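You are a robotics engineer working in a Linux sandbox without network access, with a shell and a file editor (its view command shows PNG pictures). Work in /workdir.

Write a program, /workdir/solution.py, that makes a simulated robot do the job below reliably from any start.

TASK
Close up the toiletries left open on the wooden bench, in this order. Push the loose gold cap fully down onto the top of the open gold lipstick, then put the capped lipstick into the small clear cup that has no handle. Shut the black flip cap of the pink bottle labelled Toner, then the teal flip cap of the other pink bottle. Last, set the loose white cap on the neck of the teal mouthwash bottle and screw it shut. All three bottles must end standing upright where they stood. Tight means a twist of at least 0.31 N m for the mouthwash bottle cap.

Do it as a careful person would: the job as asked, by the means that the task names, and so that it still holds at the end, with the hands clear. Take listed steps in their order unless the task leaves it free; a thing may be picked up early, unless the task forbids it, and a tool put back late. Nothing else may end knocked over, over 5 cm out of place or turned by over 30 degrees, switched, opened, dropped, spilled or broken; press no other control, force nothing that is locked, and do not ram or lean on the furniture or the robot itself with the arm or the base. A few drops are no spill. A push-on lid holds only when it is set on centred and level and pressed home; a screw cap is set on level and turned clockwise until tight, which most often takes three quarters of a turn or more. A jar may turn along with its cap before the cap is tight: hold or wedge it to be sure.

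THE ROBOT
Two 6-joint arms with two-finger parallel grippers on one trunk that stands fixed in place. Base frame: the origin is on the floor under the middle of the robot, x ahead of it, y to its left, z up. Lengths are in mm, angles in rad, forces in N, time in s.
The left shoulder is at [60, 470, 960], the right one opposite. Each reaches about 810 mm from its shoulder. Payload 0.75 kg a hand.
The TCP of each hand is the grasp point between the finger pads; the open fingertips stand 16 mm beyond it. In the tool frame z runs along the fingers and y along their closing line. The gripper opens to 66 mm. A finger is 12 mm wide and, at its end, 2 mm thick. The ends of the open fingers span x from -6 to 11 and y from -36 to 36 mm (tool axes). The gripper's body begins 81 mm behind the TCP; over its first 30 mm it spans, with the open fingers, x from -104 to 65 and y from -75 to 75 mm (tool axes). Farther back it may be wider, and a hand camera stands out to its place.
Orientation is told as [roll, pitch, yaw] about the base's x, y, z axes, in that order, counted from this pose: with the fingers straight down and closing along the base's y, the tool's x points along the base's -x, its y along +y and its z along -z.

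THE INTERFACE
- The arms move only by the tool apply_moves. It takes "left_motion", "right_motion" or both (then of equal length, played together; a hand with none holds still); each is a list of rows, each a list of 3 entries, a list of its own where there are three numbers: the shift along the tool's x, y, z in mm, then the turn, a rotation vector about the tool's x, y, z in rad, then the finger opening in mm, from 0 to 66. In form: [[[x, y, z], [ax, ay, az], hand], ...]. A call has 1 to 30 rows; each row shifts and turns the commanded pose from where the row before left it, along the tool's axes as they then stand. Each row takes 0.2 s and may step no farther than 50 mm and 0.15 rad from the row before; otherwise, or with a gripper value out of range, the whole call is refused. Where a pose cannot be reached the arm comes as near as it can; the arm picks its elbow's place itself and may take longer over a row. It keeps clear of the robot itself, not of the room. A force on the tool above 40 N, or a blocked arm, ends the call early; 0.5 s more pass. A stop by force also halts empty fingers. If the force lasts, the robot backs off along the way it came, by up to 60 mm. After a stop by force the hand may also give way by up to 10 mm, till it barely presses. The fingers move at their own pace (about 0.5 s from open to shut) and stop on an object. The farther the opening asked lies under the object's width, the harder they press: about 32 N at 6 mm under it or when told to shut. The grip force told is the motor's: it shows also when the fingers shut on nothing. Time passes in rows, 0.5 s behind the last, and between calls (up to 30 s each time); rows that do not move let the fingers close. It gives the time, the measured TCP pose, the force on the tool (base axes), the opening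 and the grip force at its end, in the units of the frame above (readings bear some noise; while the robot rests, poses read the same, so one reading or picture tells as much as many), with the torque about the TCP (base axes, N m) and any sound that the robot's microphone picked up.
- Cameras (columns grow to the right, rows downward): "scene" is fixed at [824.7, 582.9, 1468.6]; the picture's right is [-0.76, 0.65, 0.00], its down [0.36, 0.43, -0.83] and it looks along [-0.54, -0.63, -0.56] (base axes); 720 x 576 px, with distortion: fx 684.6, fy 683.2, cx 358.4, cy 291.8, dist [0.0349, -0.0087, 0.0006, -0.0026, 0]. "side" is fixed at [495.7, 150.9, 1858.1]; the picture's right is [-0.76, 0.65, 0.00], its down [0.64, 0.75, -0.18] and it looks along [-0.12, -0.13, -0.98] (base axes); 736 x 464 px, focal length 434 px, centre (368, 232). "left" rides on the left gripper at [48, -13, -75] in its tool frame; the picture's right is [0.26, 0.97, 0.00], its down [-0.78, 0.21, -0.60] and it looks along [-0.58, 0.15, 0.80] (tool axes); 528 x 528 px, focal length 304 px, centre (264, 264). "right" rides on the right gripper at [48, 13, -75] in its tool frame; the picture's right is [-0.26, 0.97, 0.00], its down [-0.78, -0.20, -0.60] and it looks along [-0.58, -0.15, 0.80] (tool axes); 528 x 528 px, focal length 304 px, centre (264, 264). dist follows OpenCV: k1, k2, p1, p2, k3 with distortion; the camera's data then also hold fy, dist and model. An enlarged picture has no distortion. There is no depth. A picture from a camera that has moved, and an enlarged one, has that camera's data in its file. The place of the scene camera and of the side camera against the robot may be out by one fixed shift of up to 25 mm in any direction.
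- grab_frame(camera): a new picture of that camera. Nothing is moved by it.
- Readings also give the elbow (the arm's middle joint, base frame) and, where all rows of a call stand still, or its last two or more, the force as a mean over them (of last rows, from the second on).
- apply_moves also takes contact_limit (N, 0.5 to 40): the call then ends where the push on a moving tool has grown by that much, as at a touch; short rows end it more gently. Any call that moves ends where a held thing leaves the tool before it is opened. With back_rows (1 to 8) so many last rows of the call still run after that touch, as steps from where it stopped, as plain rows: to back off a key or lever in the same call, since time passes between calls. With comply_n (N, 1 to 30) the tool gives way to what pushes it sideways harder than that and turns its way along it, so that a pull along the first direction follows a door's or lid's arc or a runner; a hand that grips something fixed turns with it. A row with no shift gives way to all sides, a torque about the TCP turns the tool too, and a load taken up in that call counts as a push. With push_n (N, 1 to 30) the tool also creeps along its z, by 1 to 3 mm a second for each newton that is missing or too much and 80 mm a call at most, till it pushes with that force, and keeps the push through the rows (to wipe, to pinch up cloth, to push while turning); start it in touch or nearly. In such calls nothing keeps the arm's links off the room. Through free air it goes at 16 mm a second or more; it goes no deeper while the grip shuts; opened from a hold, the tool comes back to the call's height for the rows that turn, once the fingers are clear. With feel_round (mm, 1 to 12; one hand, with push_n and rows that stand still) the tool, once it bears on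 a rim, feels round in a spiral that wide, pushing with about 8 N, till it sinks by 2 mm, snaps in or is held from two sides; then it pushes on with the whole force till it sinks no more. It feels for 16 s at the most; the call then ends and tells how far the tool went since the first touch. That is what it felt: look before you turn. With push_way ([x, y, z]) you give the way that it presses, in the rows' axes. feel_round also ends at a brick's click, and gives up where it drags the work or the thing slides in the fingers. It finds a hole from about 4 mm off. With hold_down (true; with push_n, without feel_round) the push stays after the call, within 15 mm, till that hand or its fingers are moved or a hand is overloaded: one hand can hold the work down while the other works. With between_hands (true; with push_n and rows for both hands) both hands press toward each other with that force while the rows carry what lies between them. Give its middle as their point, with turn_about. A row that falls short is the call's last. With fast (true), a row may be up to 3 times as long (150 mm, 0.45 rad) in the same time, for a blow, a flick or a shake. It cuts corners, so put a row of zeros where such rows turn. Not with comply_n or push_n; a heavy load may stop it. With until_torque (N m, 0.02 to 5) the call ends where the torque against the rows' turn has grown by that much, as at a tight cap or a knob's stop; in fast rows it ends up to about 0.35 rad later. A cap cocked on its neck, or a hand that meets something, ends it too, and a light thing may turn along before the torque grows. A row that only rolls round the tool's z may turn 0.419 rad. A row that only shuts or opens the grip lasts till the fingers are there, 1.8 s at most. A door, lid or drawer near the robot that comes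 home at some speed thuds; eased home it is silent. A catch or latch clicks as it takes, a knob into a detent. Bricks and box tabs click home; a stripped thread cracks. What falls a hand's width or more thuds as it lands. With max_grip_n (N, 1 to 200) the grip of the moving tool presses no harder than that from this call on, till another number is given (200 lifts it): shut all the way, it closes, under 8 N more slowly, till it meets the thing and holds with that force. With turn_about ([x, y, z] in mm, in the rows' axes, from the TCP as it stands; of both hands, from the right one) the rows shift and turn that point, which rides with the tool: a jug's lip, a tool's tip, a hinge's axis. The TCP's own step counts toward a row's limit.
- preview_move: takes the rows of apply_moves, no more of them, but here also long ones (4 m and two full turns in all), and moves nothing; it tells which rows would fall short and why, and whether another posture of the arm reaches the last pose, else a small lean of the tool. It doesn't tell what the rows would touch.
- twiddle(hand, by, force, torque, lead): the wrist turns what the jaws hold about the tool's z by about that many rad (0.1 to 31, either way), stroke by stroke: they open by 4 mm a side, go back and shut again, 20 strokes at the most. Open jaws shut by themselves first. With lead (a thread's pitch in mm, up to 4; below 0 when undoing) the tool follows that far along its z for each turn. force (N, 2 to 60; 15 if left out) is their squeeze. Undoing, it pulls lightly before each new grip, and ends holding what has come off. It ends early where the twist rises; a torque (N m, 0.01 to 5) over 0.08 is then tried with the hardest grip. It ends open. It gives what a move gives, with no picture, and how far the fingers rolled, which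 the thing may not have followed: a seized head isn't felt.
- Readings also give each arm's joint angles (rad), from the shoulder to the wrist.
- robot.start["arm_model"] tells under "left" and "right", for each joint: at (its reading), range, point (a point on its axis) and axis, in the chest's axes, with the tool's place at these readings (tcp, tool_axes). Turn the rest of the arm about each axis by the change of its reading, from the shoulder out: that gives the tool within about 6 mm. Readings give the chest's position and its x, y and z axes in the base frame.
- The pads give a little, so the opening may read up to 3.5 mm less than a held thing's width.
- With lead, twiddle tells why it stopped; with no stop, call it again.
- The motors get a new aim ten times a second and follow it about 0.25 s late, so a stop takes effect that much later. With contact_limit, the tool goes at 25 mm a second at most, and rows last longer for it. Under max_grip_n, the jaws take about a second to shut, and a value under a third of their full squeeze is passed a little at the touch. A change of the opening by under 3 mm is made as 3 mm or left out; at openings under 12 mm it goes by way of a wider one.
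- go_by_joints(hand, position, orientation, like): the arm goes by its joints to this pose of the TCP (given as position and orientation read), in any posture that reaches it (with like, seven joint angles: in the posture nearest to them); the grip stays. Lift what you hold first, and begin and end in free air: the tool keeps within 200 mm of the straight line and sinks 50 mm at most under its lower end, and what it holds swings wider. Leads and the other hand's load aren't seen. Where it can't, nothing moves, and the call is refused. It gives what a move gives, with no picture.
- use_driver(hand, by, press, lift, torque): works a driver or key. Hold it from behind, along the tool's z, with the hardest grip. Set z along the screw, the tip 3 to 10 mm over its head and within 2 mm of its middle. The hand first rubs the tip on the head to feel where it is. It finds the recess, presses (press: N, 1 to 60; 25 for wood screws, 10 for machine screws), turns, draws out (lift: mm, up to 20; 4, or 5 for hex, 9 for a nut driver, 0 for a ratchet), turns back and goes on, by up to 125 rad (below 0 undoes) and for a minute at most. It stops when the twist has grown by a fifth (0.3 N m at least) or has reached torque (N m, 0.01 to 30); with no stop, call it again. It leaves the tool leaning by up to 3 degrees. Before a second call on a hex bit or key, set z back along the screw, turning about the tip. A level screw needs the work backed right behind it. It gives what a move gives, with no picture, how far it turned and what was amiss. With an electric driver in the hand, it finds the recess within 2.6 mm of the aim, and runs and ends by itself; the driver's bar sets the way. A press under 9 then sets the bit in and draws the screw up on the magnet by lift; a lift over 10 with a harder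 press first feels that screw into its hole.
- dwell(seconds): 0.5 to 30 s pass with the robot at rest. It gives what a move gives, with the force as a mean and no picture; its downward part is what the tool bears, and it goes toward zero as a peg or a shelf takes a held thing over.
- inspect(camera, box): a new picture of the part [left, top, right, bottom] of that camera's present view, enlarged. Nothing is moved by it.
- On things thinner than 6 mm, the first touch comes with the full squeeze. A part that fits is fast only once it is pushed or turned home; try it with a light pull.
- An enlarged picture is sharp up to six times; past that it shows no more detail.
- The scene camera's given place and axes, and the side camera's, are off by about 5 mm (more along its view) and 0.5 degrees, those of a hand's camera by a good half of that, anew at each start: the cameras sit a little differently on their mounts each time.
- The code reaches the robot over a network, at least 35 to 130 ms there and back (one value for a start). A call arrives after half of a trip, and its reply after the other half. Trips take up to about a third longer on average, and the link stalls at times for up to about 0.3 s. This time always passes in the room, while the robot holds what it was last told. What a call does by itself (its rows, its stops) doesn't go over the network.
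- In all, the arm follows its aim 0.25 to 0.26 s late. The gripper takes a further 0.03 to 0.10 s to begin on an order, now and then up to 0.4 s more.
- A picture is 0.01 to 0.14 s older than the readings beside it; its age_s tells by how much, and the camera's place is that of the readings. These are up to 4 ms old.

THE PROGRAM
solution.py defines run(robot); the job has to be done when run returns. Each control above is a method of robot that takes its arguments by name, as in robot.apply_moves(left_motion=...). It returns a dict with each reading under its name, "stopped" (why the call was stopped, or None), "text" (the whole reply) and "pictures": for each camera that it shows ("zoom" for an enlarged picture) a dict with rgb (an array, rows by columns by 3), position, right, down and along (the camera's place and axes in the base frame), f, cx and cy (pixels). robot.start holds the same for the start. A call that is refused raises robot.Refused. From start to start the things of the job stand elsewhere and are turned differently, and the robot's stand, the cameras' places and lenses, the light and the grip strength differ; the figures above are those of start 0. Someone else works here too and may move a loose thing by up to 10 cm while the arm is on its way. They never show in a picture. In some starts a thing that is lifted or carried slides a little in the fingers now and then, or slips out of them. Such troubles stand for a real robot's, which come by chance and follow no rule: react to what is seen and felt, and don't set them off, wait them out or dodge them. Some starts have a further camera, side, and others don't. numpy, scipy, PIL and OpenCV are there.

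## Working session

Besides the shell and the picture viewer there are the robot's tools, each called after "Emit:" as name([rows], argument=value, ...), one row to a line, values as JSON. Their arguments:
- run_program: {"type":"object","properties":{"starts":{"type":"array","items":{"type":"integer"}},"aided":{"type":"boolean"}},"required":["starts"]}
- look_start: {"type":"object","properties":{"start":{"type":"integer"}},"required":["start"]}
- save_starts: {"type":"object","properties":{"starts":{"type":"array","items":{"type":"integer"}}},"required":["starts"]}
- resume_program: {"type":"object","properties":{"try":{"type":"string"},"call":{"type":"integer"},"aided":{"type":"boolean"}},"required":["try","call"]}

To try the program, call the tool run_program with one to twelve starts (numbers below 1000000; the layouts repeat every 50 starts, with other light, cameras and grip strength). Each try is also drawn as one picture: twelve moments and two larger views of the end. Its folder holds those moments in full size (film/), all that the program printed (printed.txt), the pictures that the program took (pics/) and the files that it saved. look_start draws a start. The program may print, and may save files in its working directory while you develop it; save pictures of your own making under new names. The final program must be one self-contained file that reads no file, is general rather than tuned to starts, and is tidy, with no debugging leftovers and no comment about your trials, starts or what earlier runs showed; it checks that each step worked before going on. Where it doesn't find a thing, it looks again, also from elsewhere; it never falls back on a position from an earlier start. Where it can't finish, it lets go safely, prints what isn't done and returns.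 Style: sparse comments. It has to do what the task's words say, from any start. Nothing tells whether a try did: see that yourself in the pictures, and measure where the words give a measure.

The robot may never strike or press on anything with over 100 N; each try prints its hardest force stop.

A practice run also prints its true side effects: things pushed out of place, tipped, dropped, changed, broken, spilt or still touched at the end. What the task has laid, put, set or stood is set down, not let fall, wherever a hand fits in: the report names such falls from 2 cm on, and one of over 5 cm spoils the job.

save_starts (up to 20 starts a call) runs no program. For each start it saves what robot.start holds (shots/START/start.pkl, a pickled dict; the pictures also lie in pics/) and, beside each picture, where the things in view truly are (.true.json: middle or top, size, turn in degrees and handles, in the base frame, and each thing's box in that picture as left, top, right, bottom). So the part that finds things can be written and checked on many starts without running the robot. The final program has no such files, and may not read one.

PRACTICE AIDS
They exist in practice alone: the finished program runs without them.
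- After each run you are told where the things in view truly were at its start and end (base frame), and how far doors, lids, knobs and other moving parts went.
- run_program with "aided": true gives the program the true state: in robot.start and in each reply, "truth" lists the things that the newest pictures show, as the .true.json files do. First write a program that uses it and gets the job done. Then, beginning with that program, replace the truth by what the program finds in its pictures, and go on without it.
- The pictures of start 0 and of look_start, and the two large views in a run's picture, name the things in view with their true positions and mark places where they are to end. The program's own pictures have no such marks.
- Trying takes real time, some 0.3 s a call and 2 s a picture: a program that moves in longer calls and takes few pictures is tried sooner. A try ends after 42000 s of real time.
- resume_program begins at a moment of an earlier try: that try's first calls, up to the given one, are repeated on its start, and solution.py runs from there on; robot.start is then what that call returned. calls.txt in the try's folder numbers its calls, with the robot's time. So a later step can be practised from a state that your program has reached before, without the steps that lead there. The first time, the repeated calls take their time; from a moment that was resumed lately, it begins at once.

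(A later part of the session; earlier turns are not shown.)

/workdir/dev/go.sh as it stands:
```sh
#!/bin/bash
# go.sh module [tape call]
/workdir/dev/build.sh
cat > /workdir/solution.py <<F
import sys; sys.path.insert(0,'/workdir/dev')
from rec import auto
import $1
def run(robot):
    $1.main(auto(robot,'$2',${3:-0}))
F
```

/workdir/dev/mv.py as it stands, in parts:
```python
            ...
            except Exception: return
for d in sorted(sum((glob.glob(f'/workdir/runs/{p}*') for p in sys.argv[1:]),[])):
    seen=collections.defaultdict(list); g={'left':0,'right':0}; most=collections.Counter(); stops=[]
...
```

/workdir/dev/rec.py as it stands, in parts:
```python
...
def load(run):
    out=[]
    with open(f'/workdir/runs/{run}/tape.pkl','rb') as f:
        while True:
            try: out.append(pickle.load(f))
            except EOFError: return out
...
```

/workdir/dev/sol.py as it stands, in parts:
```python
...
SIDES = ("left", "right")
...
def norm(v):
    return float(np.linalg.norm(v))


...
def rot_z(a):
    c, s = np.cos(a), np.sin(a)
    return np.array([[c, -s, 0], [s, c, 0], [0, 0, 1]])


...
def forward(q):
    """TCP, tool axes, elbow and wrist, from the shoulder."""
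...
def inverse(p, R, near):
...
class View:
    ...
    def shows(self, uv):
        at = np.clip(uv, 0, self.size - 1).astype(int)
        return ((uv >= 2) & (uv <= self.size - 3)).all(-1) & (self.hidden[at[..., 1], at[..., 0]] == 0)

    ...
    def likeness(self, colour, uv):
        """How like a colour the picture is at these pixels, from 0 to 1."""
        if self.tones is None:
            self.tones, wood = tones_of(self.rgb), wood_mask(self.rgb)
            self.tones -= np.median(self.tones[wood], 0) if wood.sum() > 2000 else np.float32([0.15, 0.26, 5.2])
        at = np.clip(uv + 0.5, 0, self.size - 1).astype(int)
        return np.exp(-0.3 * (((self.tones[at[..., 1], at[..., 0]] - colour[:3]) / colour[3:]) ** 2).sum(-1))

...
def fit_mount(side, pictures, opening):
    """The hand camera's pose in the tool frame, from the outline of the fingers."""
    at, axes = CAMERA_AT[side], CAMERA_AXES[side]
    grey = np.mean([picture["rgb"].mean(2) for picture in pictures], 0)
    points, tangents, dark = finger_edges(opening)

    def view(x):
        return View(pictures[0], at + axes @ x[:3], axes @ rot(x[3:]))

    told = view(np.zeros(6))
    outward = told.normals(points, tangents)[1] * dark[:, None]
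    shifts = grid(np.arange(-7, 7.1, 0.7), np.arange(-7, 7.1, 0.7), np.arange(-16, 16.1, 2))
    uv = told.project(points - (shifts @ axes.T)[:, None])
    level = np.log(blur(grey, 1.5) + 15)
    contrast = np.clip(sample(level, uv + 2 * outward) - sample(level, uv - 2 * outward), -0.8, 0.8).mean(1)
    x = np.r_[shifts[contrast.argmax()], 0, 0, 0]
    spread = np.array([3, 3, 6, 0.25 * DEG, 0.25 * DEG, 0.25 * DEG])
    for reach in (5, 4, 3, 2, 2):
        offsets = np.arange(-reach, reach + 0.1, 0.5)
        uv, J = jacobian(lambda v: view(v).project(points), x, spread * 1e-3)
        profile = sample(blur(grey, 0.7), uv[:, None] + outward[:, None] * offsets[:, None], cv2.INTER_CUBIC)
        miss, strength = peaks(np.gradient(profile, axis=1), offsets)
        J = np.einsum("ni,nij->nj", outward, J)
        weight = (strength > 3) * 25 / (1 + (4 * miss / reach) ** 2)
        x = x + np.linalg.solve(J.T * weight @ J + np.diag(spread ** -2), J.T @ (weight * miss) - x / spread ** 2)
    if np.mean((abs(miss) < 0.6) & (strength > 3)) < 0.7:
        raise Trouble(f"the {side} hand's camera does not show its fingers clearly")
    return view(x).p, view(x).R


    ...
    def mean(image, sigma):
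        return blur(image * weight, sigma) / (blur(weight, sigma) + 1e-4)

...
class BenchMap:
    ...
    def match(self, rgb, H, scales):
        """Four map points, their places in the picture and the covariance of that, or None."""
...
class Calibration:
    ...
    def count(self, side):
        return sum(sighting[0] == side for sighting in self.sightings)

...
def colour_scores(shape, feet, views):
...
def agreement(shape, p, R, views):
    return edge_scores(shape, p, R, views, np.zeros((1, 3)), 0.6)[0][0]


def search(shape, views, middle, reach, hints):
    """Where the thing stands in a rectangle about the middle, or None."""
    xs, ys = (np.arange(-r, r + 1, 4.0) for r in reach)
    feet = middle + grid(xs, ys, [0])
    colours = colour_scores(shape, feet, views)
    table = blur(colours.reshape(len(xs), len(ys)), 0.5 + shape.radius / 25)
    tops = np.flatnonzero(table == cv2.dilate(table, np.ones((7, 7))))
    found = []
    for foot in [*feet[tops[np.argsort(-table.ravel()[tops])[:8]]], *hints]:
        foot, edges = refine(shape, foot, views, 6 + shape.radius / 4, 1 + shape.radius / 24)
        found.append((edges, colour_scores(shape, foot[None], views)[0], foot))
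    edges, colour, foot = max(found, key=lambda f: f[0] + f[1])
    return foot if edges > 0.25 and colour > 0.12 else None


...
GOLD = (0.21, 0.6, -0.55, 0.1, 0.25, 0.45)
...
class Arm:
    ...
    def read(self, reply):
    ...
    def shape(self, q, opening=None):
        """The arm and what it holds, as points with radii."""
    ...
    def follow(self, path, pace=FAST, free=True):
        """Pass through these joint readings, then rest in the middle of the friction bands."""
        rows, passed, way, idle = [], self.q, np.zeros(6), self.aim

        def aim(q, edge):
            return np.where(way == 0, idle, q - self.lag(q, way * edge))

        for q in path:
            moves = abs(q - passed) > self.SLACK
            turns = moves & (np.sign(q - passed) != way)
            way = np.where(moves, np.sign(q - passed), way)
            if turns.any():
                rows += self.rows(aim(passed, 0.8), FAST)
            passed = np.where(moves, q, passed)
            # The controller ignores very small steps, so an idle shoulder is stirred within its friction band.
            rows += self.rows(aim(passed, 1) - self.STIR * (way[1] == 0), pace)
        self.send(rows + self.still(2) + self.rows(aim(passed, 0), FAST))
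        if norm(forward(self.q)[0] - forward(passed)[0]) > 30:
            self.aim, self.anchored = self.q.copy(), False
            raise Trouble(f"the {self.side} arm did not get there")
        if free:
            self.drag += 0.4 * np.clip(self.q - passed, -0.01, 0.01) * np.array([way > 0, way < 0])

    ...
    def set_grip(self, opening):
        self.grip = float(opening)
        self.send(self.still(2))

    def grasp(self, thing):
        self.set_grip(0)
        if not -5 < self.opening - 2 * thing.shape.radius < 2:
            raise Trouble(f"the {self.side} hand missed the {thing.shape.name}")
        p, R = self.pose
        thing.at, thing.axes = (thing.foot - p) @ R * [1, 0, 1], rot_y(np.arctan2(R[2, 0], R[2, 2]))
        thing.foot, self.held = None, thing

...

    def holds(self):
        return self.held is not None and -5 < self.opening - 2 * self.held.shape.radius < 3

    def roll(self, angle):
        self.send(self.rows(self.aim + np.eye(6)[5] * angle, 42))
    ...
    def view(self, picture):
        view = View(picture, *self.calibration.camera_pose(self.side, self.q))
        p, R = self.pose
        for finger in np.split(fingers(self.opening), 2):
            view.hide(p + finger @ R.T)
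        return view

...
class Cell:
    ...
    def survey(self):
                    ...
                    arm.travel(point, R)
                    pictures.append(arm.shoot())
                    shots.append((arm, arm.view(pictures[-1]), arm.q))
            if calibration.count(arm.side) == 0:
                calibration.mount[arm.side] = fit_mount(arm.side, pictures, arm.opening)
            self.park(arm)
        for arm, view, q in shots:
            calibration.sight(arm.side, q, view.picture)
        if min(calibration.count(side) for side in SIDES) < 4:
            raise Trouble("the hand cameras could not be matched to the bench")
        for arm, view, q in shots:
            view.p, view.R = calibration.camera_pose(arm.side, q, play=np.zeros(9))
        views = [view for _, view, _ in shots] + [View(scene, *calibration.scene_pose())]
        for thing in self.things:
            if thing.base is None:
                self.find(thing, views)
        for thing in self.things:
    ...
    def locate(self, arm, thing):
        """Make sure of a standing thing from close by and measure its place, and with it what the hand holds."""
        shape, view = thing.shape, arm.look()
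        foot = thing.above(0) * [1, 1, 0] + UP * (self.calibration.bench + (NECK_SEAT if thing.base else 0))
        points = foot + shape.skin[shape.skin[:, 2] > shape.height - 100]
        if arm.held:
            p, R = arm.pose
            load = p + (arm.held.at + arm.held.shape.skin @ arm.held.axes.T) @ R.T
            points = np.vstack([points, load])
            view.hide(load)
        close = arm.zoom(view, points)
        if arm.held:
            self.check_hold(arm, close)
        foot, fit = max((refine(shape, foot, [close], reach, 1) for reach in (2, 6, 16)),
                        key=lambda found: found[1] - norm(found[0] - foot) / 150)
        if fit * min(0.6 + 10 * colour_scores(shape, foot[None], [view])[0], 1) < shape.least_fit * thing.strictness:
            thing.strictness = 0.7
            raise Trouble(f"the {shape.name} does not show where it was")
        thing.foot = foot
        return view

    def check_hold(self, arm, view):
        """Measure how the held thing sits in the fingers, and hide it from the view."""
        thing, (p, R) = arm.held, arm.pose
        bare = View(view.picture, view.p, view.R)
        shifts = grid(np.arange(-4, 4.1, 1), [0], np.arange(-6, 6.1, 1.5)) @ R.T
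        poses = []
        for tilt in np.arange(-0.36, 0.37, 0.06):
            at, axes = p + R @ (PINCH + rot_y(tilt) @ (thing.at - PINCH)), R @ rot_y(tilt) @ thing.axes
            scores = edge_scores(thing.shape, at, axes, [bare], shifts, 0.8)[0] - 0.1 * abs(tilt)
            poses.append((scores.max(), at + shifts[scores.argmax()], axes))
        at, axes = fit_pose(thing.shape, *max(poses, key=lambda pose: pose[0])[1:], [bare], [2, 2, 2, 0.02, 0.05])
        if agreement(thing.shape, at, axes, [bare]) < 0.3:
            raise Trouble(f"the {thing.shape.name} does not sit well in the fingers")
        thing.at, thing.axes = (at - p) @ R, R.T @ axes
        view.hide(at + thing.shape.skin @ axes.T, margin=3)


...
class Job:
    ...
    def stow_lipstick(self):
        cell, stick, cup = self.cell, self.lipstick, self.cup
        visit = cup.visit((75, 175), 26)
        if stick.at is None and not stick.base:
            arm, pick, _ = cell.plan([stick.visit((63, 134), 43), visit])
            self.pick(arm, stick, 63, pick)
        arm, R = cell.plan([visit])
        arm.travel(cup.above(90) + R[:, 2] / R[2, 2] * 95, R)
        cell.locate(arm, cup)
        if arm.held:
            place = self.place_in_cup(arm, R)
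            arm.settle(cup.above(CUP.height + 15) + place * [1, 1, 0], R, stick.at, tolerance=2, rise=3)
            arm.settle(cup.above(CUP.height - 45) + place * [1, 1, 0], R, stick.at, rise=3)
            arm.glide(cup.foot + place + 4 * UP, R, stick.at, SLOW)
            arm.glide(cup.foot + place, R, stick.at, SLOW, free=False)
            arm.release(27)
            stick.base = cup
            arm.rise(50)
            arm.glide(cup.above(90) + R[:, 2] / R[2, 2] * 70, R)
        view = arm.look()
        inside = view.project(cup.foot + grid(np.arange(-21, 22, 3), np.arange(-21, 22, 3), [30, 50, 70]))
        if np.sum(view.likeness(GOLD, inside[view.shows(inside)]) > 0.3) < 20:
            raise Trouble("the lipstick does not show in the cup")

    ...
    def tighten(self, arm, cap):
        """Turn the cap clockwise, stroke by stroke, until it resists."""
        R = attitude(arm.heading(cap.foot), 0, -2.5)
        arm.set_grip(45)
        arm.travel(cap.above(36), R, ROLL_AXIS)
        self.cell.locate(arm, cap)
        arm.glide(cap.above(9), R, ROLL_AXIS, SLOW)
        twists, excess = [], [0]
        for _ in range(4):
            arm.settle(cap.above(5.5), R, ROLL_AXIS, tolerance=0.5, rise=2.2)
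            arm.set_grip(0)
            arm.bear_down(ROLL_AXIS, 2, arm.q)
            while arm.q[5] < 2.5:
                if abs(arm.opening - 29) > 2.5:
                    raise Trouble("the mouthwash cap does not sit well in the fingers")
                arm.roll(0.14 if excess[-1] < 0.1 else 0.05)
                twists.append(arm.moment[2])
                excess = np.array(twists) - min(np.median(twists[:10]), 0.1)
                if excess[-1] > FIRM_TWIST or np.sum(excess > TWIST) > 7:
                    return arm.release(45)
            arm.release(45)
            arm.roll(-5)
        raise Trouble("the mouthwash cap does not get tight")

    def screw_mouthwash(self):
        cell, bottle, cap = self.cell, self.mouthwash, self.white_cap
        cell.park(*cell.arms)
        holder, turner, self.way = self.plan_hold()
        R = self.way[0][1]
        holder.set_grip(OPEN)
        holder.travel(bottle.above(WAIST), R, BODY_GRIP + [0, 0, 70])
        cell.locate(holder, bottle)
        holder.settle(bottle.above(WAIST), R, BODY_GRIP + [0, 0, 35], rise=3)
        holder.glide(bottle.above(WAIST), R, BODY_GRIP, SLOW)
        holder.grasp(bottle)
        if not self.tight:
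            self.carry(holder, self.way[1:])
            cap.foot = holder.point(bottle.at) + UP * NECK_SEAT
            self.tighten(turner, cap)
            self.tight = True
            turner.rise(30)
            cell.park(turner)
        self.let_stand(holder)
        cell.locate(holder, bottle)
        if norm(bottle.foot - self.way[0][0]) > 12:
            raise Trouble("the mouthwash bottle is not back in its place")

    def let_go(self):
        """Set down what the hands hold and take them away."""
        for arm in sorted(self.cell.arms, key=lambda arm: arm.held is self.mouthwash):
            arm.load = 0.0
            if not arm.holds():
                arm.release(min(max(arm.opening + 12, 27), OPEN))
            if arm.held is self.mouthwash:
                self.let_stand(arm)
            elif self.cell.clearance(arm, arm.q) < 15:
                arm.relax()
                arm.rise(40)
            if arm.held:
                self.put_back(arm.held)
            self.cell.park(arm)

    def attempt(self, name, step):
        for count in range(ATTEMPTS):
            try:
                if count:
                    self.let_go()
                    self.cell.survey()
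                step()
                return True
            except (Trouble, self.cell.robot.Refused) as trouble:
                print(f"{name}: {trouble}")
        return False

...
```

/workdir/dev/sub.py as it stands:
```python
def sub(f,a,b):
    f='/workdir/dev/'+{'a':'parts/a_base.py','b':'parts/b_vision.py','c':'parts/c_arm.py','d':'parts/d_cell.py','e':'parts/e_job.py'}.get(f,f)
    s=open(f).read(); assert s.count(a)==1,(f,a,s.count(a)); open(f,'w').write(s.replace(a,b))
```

```bash
cd /workdir/dev; cp sol.py sol_040.py; cat > margins.py <<'E'
"""replay runs and print how near each check came to its limit"""
import sys,glob,os,re,importlib.util,numpy as np
from multiprocessing import Pool
def one(run):
    import cv2; cv2.setNumThreads(1)
    from rec import Rec,EndOfTape
    src=open(sys.argv[1]).read()
    def ins(a,b):
        nonlocal src
        assert src.count(a)==1,a; src=src.replace(a,b+a)
    ins('    if np.mean((abs(miss) < 0.6)','    M("mount",np.mean((abs(miss) < 0.6) & (strength > 3)))\n')
    ins('        if min(calibration.count(side) for','        M("sightings",min(calibration.count(side) for side in SIDES))\n')
    ins('    return foot if edges > 0.25','    M("search e",edges,shape.name); M("search c",colour,shape.name); M("search lead",edges+colour-max([0]+[f[0]+f[1] for f in found if norm(f[2]-foot)>15]),shape.name)\n')
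    ins('        if fit * min(0.6','        M("locate",fit*min(0.6 + 10 * colour_scores(shape, foot[None], [view])[0], 1)/shape.least_fit,shape.name)\n')
    ins('        if agreement(thing.shape, at, axes, [bare]) < 0.3','        M("hold",agreement(thing.shape, at, axes, [bare]),thing.shape.name)\n')
    ins('        if np.sum(view.likeness(GOLD','        M("gold",np.sum(view.likeness(GOLD, inside[view.shows(inside)]) > 0.3))\n')
    ins('        if norm(bottle.foot - self.way[0][0])','        M("back",-norm(bottle.foot - self.way[0][0]))\n')
    ins('        if norm(forward(self.q)[0] - forward(passed)[0]) > 30','        M("there",-norm(forward(self.q)[0] - forward(passed)[0]))\n')
    out={}
    def M(k,v,n=''): out[k]=min(out.get(k,(1e9,'')),(round(float(v),2),n[:4]+n[-3:]))
    g={'M':M,'print':lambda *a:None}; exec(src,g)
    rb=Rec(None,run)
    try: g['run'](rb)
    except EndOfTape: pass
    return f"{run} {rb.n}/{len(rb.tape)-1} "+' '.join(f'{k} {v[0]}{v[1]};' for k,v in out.items())
runs=[d.split('/')[-1] for d in sorted(sum((glob.glob(f'/workdir/runs/{p}*') for p in sys.argv[2:]),[]))]
with Pool(4) as P:
    for l in P.imap(one,runs): print(l,flush=True)
E
nproc; OMP_NUM_THREADS=1 OPENBLAS_NUM_THREADS=1 timeout 570 python3 margins.py sol_040.py 040_start{1,2,3,4,5,9}
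```

```text
2
040_start163328 425/425 there -10.34; mount 1.0; sightings 7.0; search e 0.54rinscup; search c 0.51lipscap; search lead 0.36lipscap; locate 1.21lipsick; hold 0.71moutcap; gold 148.0; back -3.09;
040_start26830 307/307 there -4.88; mount 1.0; sightings 7.0; search e 0.5rinscup; search c 0.56tonetle; search lead 0.45tonetle; locate 1.2lipsick; hold 0.72moutcap; gold 129.0; back -2.03;
040_start305523 331/331 there -7.57; mount 1.0; sightings 6.0; search e 0.54lipsick; search c 0.49rinscup; search lead 0.35lipscap; locate 1.22lipsick; hold 0.74moutcap; gold 184.0; back -5.92;
040_start37 334/334 there -10.85; mount 1.0; sightings 7.0; search e 0.51rinscup; search c 0.43rinscup; search lead 0.43cleatle; locate 1.16mouttle; hold 0.79lipscap; gold 194.0; back -3.36;
040_start48125 345/345 there -9.26; mount 1.0; sightings 7.0; search e 0.48lipsick; search c 0.55rinscup; search lead 0.44lipsick; locate 1.27lipsick; hold 0.74moutcap; gold 137.0; back -6.48;
040_start582229 312/312 there -6.82; mount 1.0; sightings 7.0; search e 0.53rinscup; search c 0.55mouttle; search lead 0.43moutcap; locate 1.25lipsick; hold 0.71moutcap; gold 204.0; back -4.47;
040_start990027 301/301 there -5.32; mount 1.0; sightings 7.0; search e 0.46rinscup; search c 0.46mouttle; search lead 0.45tonetle; locate 1.22lipsick; hold 0.71moutcap; gold 167.0; back -0.88;
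```

```bash
cd /workdir/dev; cat > se1.py <<'E'
import sys
from rec import load
from sol import *
np.set_printoptions(precision=1,suppress=True,linewidth=200)
T=load(sys.argv[1]); side=sys.argv[2]; sh=np.array([60,470*(1 if side=='left' else -1),960]); prev=None; aim=None
for n in range(int(sys.argv[3]),int(sys.argv[4])+1):
    nm,kw,r=T[n]
    if side+'_position' not in r: continue
    R=Rotation.from_euler("xyz", r[side+"_orientation"]).as_matrix()*[-1,1,-1]; p=np.array(r[side+'_position'])
    q=inverse(p-sh,R,np.zeros(6)); H=rot_z(q[0])
    if prev is not None: print(n,nm[:5],len(kw.get(side+'_motion',[])),'dq',(q-prev[0])*1e3,'dp',H.T@(p+R@[5,0,19]-prev[1]))
    prev=q,p+R@[5,0,19]
E
python3 se1.py 040_start163328 right 239 251; python3 se1.py 040_start163328 right 271 283
```

```text
241 apply 5 dq [-0.8 -1.  -2.8 -0.1 -7.2 -0.7] dp [ 2.  -0.4  2. ]
242 apply 5 dq [ 0.1 -0.4 -2.8 -0.2  5.2  0.2] dp [-0.6  0.   0.9]
243 apply 5 dq [ 0.8 -0.5  2.3 -0.7 -0.8 -1. ] dp [-0.3  0.3 -0.5]
244 apply 5 dq [ 0.1 -0.5 -0.4  3.3  2.1  1.3] dp [-0.4  0.8  0.3]
245 apply 5 dq [-0.2 -0.3  0.4 -1.1 -4.1 -1.8] dp [ 0.8 -0.3  0.3]
246 apply 5 dq [ 0.7 -0.  -1.1 -0.4  3.1  0.8] dp [-0.4  0.3  0.2]
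247 apply 5 dq [-0.8 -1.2  0.4  0.4 -1.1 -0.8] dp [ 0.1 -0.4  0.6]
248 apply 5 dq [-0.1  1.8 -4.3  1.8  6.7 -0.4] dp [-0.5  0.3  0.2]
249 apply 5 dq [  0.2  -0.9   5.3  -2.9 -11.6   4.5] dp [ 1.4 -0.5 -0.7]
250 apply 5 dq [-1.3  0.2 -3.2  1.7  4.1  0.4] dp [-0.3 -0.3  0.8]
251 apply 10 dq [ 1.3 11.3 -0.6 -4.2 -4.9  0.1] dp [ 1.9 -0.2 -5.6]
273 apply 5 dq [-1.8  0.6 -9.9 -1.1  2.2 -1.4] dp [ 1.4 -1.2  3.1]
274 apply 6 dq [ 1.4  7.3 -2.1 -0.6  6.8 -0.6] dp [-0.6  0.6 -3.6]
275 apply 5 dq [ 1.  -0.2  5.2 -0.9  5.1  1.1] dp [-2.   0.4 -2. ]
276 apply 5 dq [ -0.7  -1.4   3.3   2.2 -10.8   0.9] dp [1.6 0.1 0.2]
277 apply 5 dq [-0.7  0.2 -4.1 -2.8 -4.3 -1.9] dp [ 1.7 -1.   1.6]
278 apply 5 dq [-0.4  0.5  3.8  1.1 11.8 -0.8] dp [-3.1  0.  -2.3]
279 apply 5 dq [ 1.  -0.2 -2.9  0.8 -7.9  2.8] dp [2.2 0.7 1.6]
280 apply 5 dq [-2.  -0.4  0.8  1.3  5.7 -2.2] dp [-1.4 -0.8 -0.4]
281 apply 5 dq [ 1.3 -2.3 -1.6 -4.2 -0.4  2.1] dp [ 0.2 -0.2  1.8]
282 apply 5 dq [ 2.9 -0.   2.8  2.  -6.7  0.4] dp [ 0.9  2.  -0.6]
283 apply 10 dq [ 0.2 11.2 -6.3 -1.1  2.1  2.3] dp [ 1.4 -0.1 -3.9]
```

```bash
cd /workdir/dev; cat > se2.py <<'E'
import sys
from rec import load
from sol import *
np.set_printoptions(precision=1,suppress=True,linewidth=200)
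T=load(sys.argv[1]); side=sys.argv[2]; sh=np.array([60,470*(1 if side=='left' else -1),960]); q0=None
sg=np.array([-1, 1, 1, -1, 1, -1] if side == "left" else [1] * 6)
for n in range(int(sys.argv[3]),int(sys.argv[4])+1):
    nm,kw,r=T[n]
    if side+'_position' not in r: continue
    R=Rotation.from_euler("xyz", r[side+"_orientation"]).as_matrix()*[-1,1,-1]; p=np.array(r[side+'_position'])
    q=inverse(p-sh,R,np.zeros(6)); H=rot_z(q[0]); j=np.delete(r[side+'_joint angles'],2)*sg
    if q0 is None: q0=j; p0=p; print(j)
    print(n,nm[:5],'tcp q',(q-q0)*1e3,'joints',(j-q0)*1e3,'p',H.T@(p-p0),'from joints',H.T@(forward(j)[0]+sh-p0))
E
python3 se2.py 040_start163328 right 271 283;python3 se2.py 040_start163328 left 271 283
```

```text
[ 0.8  0.4  1.   0.   1.4 -0.1]
272 apply tcp q [-0.9 -3.3  4.4 -0.7 -2.1  2.7] joints [0. 0. 0. 0. 0. 0.] p [0. 0. 0.] from joints [ 0.6  0.6 -0.4]
273 apply tcp q [-2.8 -2.7 -5.5 -1.7  0.2  1.3] joints [-2. -1. -9. -2.  1.  0.] p [ 1.2 -1.2  3.1] from joints [ 1.8 -0.8  3.3]
274 apply tcp q [-1.4  4.6 -7.7 -2.3  7.   0.8] joints [  0.   6. -10.  -4.   8.   2.] p [ 0.9 -0.5 -0.5] from joints [ 1.2 -0.1 -0.5]
275 apply tcp q [-0.3  4.3 -2.5 -3.2 12.   1.8] joints [ 0.  6. -5. -4. 14.  2.] p [-0.9 -0.2 -2.5] from joints [-0.8 -0.1 -2.6]
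276 apply tcp q [-1.   3.   0.8 -1.   1.2  2.7] joints [ 0.  6. -4.  0.  3.  2.] p [ 0.5 -0.1 -2.3] from joints [ 1.2  0.6 -2.3]
277 apply tcp q [-1.7  3.2 -3.4 -3.8 -3.1  0.7] joints [ 0.  6. -5. -6. -2.  2.] p [ 2.  -1.  -0.7] from joints [ 2.3 -0.5 -1.7]
278 apply tcp q [-2.1  3.7  0.4 -2.6  8.8 -0.1] joints [ 0.  6.  0. -4.  8.  2.] p [-0.8 -1.  -3. ] from joints [-0.4 -0.1 -4.1]
279 apply tcp q [-1.2  3.4 -2.4 -1.8  0.9  2.7] joints [ 0.  4. -4. -2.  1.  2.] p [ 1.1 -0.3 -1.4] from joints [ 1.4  0.2 -1.1]
280 apply tcp q [-3.2  3.  -1.6 -0.6  6.6  0.5] joints [-2.  4. -4. -2.  7.  2.] p [-0.1 -1.2 -1.8] from joints [ 0.3 -0.8 -1.5]
281 apply tcp q [-1.9  0.7 -3.2 -4.8  6.2  2.6] joints [-2.  4. -7. -4.  8.  2.] p [-0.  -1.3  0. ] from joints [ 0.5 -1.2 -0.5]
282 apply tcp q [ 0.9  0.7 -0.3 -2.7 -0.5  3. ] joints [ 1.  4. -5. -4.  3.  4.] p [ 0.8  0.6 -0.6] from joints [ 1.2  0.4 -0.9]
283 apply tcp q [ 1.1 11.9 -6.7 -3.8  1.6  5.2] joints [ 1. 14. -9. -4.  3.  4.] p [ 2.4  0.5 -4.5] from joints [ 2.6  0.4 -4.9]
[ 0.  -0.5  1.7 -0.1  1.6  0.1]
272 apply tcp q [ 1.  -2.   1.9 -0.9 -1.3 -1.2] joints [0. 0. 0. 0. 0. 0.] p [0. 0. 0.] from joints [ 0.3 -0.1  0. ]
273 apply tcp q [ 1.  -2.   1.9 -0.9 -1.3 -1.2] joints [0. 0. 0. 0. 0. 0.] p [0. 0. 0.] from joints [ 0.3 -0.1  0. ]
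274 apply tcp q [ 1.  -2.   1.9 -0.9 -1.3 -1.2] joints [0. 0. 0. 0. 0. 0.] p [0. 0. 0.] from joints [ 0.3 -0.1  0. ]
275 apply tcp q [ 1.  -2.   1.9 -0.9 -1.3 -1.2] joints [0. 0. 0. 0. 0. 0.] p [0. 0. 0.] from joints [ 0.3 -0.1  0. ]
276 apply tcp q [ 1.5 -2.3  2.1 -1.  -1.2 -0.7] joints [0. 0. 0. 0. 0. 0.] p [-0.1  0.1  0. ] from joints [ 0.3 -0.1  0. ]
277 apply tcp q [ 1.  -2.4  2.1 -0.9 -1.2 -1.2] joints [0. 0. 0. 0. 0. 0.] p [-0.1  0.   0. ] from joints [ 0.3 -0.1  0. ]
278 apply tcp q [ 1.  -2.4  2.1 -0.9 -1.2 -1.2] joints [0. 0. 0. 0. 0. 0.] p [-0.1  0.   0. ] from joints [ 0.3 -0.1  0. ]
279 apply tcp q [ 1.  -2.4  2.1 -0.9 -1.2 -1.2] joints [0. 0. 0. 0. 0. 0.] p [-0.1  0.   0. ] from joints [ 0.3 -0.1  0. ]
280 apply tcp q [ 1.  -2.   1.9 -0.9 -1.3 -1.2] joints [0. 0. 0. 0. 0. 0.] p [0. 0. 0.] from joints [ 0.3 -0.1  0. ]
281 apply tcp q [ 1.  -2.4  2.1 -0.9 -1.2 -1.2] joints [0. 0. 0. 0. 0. 0.] p [-0.1  0.   0. ] from joints [ 0.3 -0.1  0. ]
282 apply tcp q [ 1.  -2.4  2.1 -0.9 -1.2 -1.2] joints [0. 0. 0. 0. 0. 0.] p [-0.1  0.   0. ] from joints [ 0.3 -0.1  0. ]
283 apply tcp q [ 1.  -2.4  2.1 -0.9 -1.2 -1.2] joints [0. 0. 0. 0. 0. 0.] p [-0.1  0.   0. ] from joints [ 0.3 -0.1  0. ]
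```

```bash
cd /workdir/dev; cat slide3.py; python3 - <<'E'
import re,glob,numpy as np
for d in sorted(glob.glob('/workdir/runs/0[234]*')):
    try: L=open(d+'/log.txt').read().split('\n')
    except OSError: continue
    if not any('END' in l for l in L) or not any('survey bench' in l for l in L[:3]+L[:40]): continue
    out=[]; at=None
    for l in L:
        m=re.match(r'\[\d+ (\d+)\] grasp (.*) op \S+ at \[([^\]]*)\]',l)
        if m: name=m.group(2); at=np.array(m.group(3).split(),float); t0=int(m.group(1)); first=True
        m=re.match(r'\[\d+ (\d+)\] locate (.*?) \[.*held at \[([^\]]*)\] lean (\S+)',l)
        if m and at is not None:
            a=np.array(m.group(3).split(),float); 
            if 'cup' in m.group(2) and name=='lipstick cap': at=at+27.6*np.array([np.sin(-lean),0,np.cos(lean)])
            lean=float(m.group(4))*np.pi/180
            dn=(a-at)@[np.sin(-lean),0,np.cos(lean)]
            if abs(dn)>2.2: out.append(f"{name[:5]}>{m.group(2)[:5]} {dn:.1f} t{int(m.group(1))-t0}")
            at=a
    print(d[-12:],*out,sep=' | ')
E
```

```text
import sys,glob,re,numpy as np
for d in sorted(sum((glob.glob(f'/workdir/runs/{p}*') for p in sys.argv[1:]),[])):
    try: L=open(d+'/log.txt').read().split('\n')
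    except OSError: continue
    out=[]; last=None
    for l in L:
        m=re.search(r'grasp (.*) op \S+ at \[([^\]]*)\] lean (\S+)',l)
        if m: last=np.array(m.group(2).split(),float); lean=-float(m.group(3))*57.3; out.append('|'+m.group(1)[:1]); nm=m.group(1); st=False
        m=re.search(r'held at \[([^\]]*)\] lean (\S+) side (\S+)',l)
        if m and last is not None:
            at=np.array(m.group(1).split(),float); ln=float(m.group(2)); dz=np.linalg.norm(at-[3,0,11])-np.linalg.norm(last-[3,0,11])
            if dz>20: dz-=27.6
            if abs(dz)>1.5 or abs(ln-lean)>2: out.append(f"{l.split()[0]}] dz{dz:+.1f} dl{ln-lean:+.0f}")
            last,lean=at,ln
    print(d.split('/')[-1].replace('start',''),*out)
s/021_start0 | lipst>rinsi -27.9 t42
s/022_start1
s/022_start2 | lipst>lipst 2.2 t8 | lipst>rinsi -27.7 t47
s/022_start3 | lipst>rinsi -27.2 t52 | mouth>mouth 2.3 t7
s/022_start4 | lipst>rinsi -27.5 t50 | mouth>mouth 3.1 t7
s/022_start5 | lipst>rinsi -27.9 t46
s/022_start6 | lipst>rinsi -26.9 t62
s/022_start7 | lipst>rinsi -27.1 t54
s/022_start8 | mouth>mouth 2.4 t6 | mouth>mouth 50.3 t124
/023_start10 | lipst>rinsi -27.9 t42
s/023_start9 | lipst>rinsi -27.9 t58
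/024_start11 | lipst>rinsi -27.8 t45
/024_start12 | lipst>rinsi -27.6 t52
/024_start13 | lipst>rinsi -27.9 t46
/024_start14 | lipst>rinsi -27.6 t55
/024_start15 | lipst>rinsi -27.7 t46
/024_start16 | lipst>rinsi -27.6 t40
/024_start17 | lipst>rinsi -27.9 t58
/024_start18 | lipst>rinsi -27.5 t40
26_start1020 | lipst>rinsi -27.8 t48
026_start119 | lipst>rinsi -27.8 t52
/026_start14 | lipst>rinsi -27.7 t41
026_start322 | lipst>rinsi -27.5 t44
6_start50021 | lipst>rinsi -27.7 t55
026_start624 | lipst>rinsi -27.2 t57
26_start7423 | lipst>rinsi -27.3 t38
_start999925 | lipst>rinsi -27.8 t42
/027_start27 | lipst>rinsi -27.8 t64
/027_start28 | lipst>rinsi -27.7 t51
/027_start29 | lipst>rinsi -27.3 t101
/027_start30 | lipst>rinsi -27.7 t135
/027_start32 | lipst>rinsi -26.9 t134
/027_start34 | lipst>rinsi -27.5 t125
/027_start35 | lipst>rinsi -27.6 t69
/027_start36 | lipst>rinsi -27.5 t87
/033_start26 | lipst>rinsi -27.9 t63
/033_start31 | lipst>rinsi -27.6 t192 | lipst>rinsi -27.6 t322 | lipst>rinsi -27.6 t432 | lipst>rinsi -27.7 t440
/033_start33 | lipst>rinsi -27.6 t44
/033_start35 | lipst>rinsi -27.3 t56
/033_start36 | lipst>rinsi -27.3 t40
/033_start37 | lipst>rinsi -27.6 t40
/033_start38 | lipst>rinsi -27.3 t46
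/033_start39 | lipst>rinsi -27.3 t45
35_start1000
35_start2001
35_start3002
35_start4003
35_start5004
35_start6005
35_start7006
35_start8007
6_start12309
6_start20265 | lipst>rinsi 3.7 t43
_start333312
_start450011
36_start5563
6_start77710
36_start8007 | mouth>mouth 2.7 t7
6_start91208
_start118822
_start277720
_start450061
9_start52917
_start640321
_start731016
_start864318
39_start9019
_start163328
0_start26830
_start305523
/040_start37
0_start48125
_start582229
_start771024
_start990027
```

```bash
cd /workdir/dev; python3 - <<'E'
from sub import sub
sub('c','''    def grasp(self, thing):
        self.set_grip(0)
        if not -5 < self.opening - 2 * thing.shape.radius < 2:
''','''    def spans(self, thing):
        """Whether the fingers stand as far apart as they would on this thing; it and the pads give a little."""
        return 1.6 * thing.shape.radius < self.opening < 2 * thing.shape.radius + 3

    def grasp(self, thing):
        self.set_grip(0)
        if not self.spans(thing):
''')
sub('c','''    def holds(self):
        return self.held is not None and -5 < self.opening - 2 * self.held.shape.radius < 3

''','')
sub('e','if not arm.holds():','if not (arm.held and arm.spans(arm.held)):')
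sub('e','if abs(arm.opening - 29) > 2.5:','if not arm.spans(cap):')
sub('e','''            except (Trouble, self.cell.robot.Refused) as trouble:
                print(f"{name}''','''            except Exception as trouble:
                print(f"{name}''')
sub('e','''            except (Trouble, self.cell.robot.Refused) as trouble:
                print(f"take''','''            except Exception as trouble:
                print(f"take''')
E
./go.sh tr; grep -n "holds\b" sol.py; cat ev.py
```

```text
738:        """The arm and what it holds, as points with radii."""
970:        """An enlarged picture of that part of the view which holds the points."""
1159:        """Make sure of a standing thing from close by and measure its place, and with it what the hand holds."""
1427:        """The hand that holds the mouthwash bottle, the other, and the bottle's way to where that can turn its cap."""
"""emulated troubles"""
import tr, sol
from tr import *
def shove(cell,thing,rng):
    posts=cell.posts((thing,))
    for _ in range(200):
        f=thing.foot+flat(rng.uniform(0,6.3))*rng.uniform(25,100)
        if (cdist([f[:2]],posts[:,:2])-posts[:,2]).min()>thing.shape.radius+35 and f[0]>320 and norm(f-thing.foot)>0 and f[0]<560:
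            log('EVENT believed place of',thing.shape.name,'shifted by',f-thing.foot); thing.foot=f; return
def before(name,count,act):
    f=getattr(Job,name); left=[count]
    def g(job,*a,**k):
        if left[0]>0 and act(job,*a) is not False: left[0]-=1
        return f(job,*a,**k)
    setattr(Job,name,g)
def main(rb):
    rng=np.random.default_rng(1)
    key=int(rb.start['left_position'][0]*10+rb.start['right_position'][1]*10)
    import os
    mode=int(os.getcwd().split('start')[-1])%4 if 'start' in os.getcwd() else key%4
    print('mode',mode,os.getcwd())
    if mode==0:
        before('cap_lipstick',1,lambda j:shove(j.cell,j.gold_cap,rng))
        before('fit_on',2,lambda j,arm,base,*a:shove(j.cell,base,rng))
    if mode==1:
        seat=Job.seat
        Job.seat=lambda j,arm,base,h,forces,sound:seat(j,arm,base,h,(0.5,) if sound else forces,sound)
        before('shut_lid',1,lambda j,b:shove(j.cell,b,rng))
    if mode==2:
        before('stow_lipstick',2,lambda j:shove(j.cell,j.cup,rng))
        before('screw_mouthwash',1,lambda j:shove(j.cell,j.mouthwash,rng))
    if mode==3:
        before('fit_on',2,lambda j,arm,base,*a:shove(j.cell,base,rng) if base is j.mouthwash else False)
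        roll=Arm.roll; n=[0]
        def r(arm,a):
            n[0]+=1
            if n[0]==25: raise Trouble('EVENT in tighten')
            return roll(arm,a)
        Arm.roll=r
    tr.main(rb)
```

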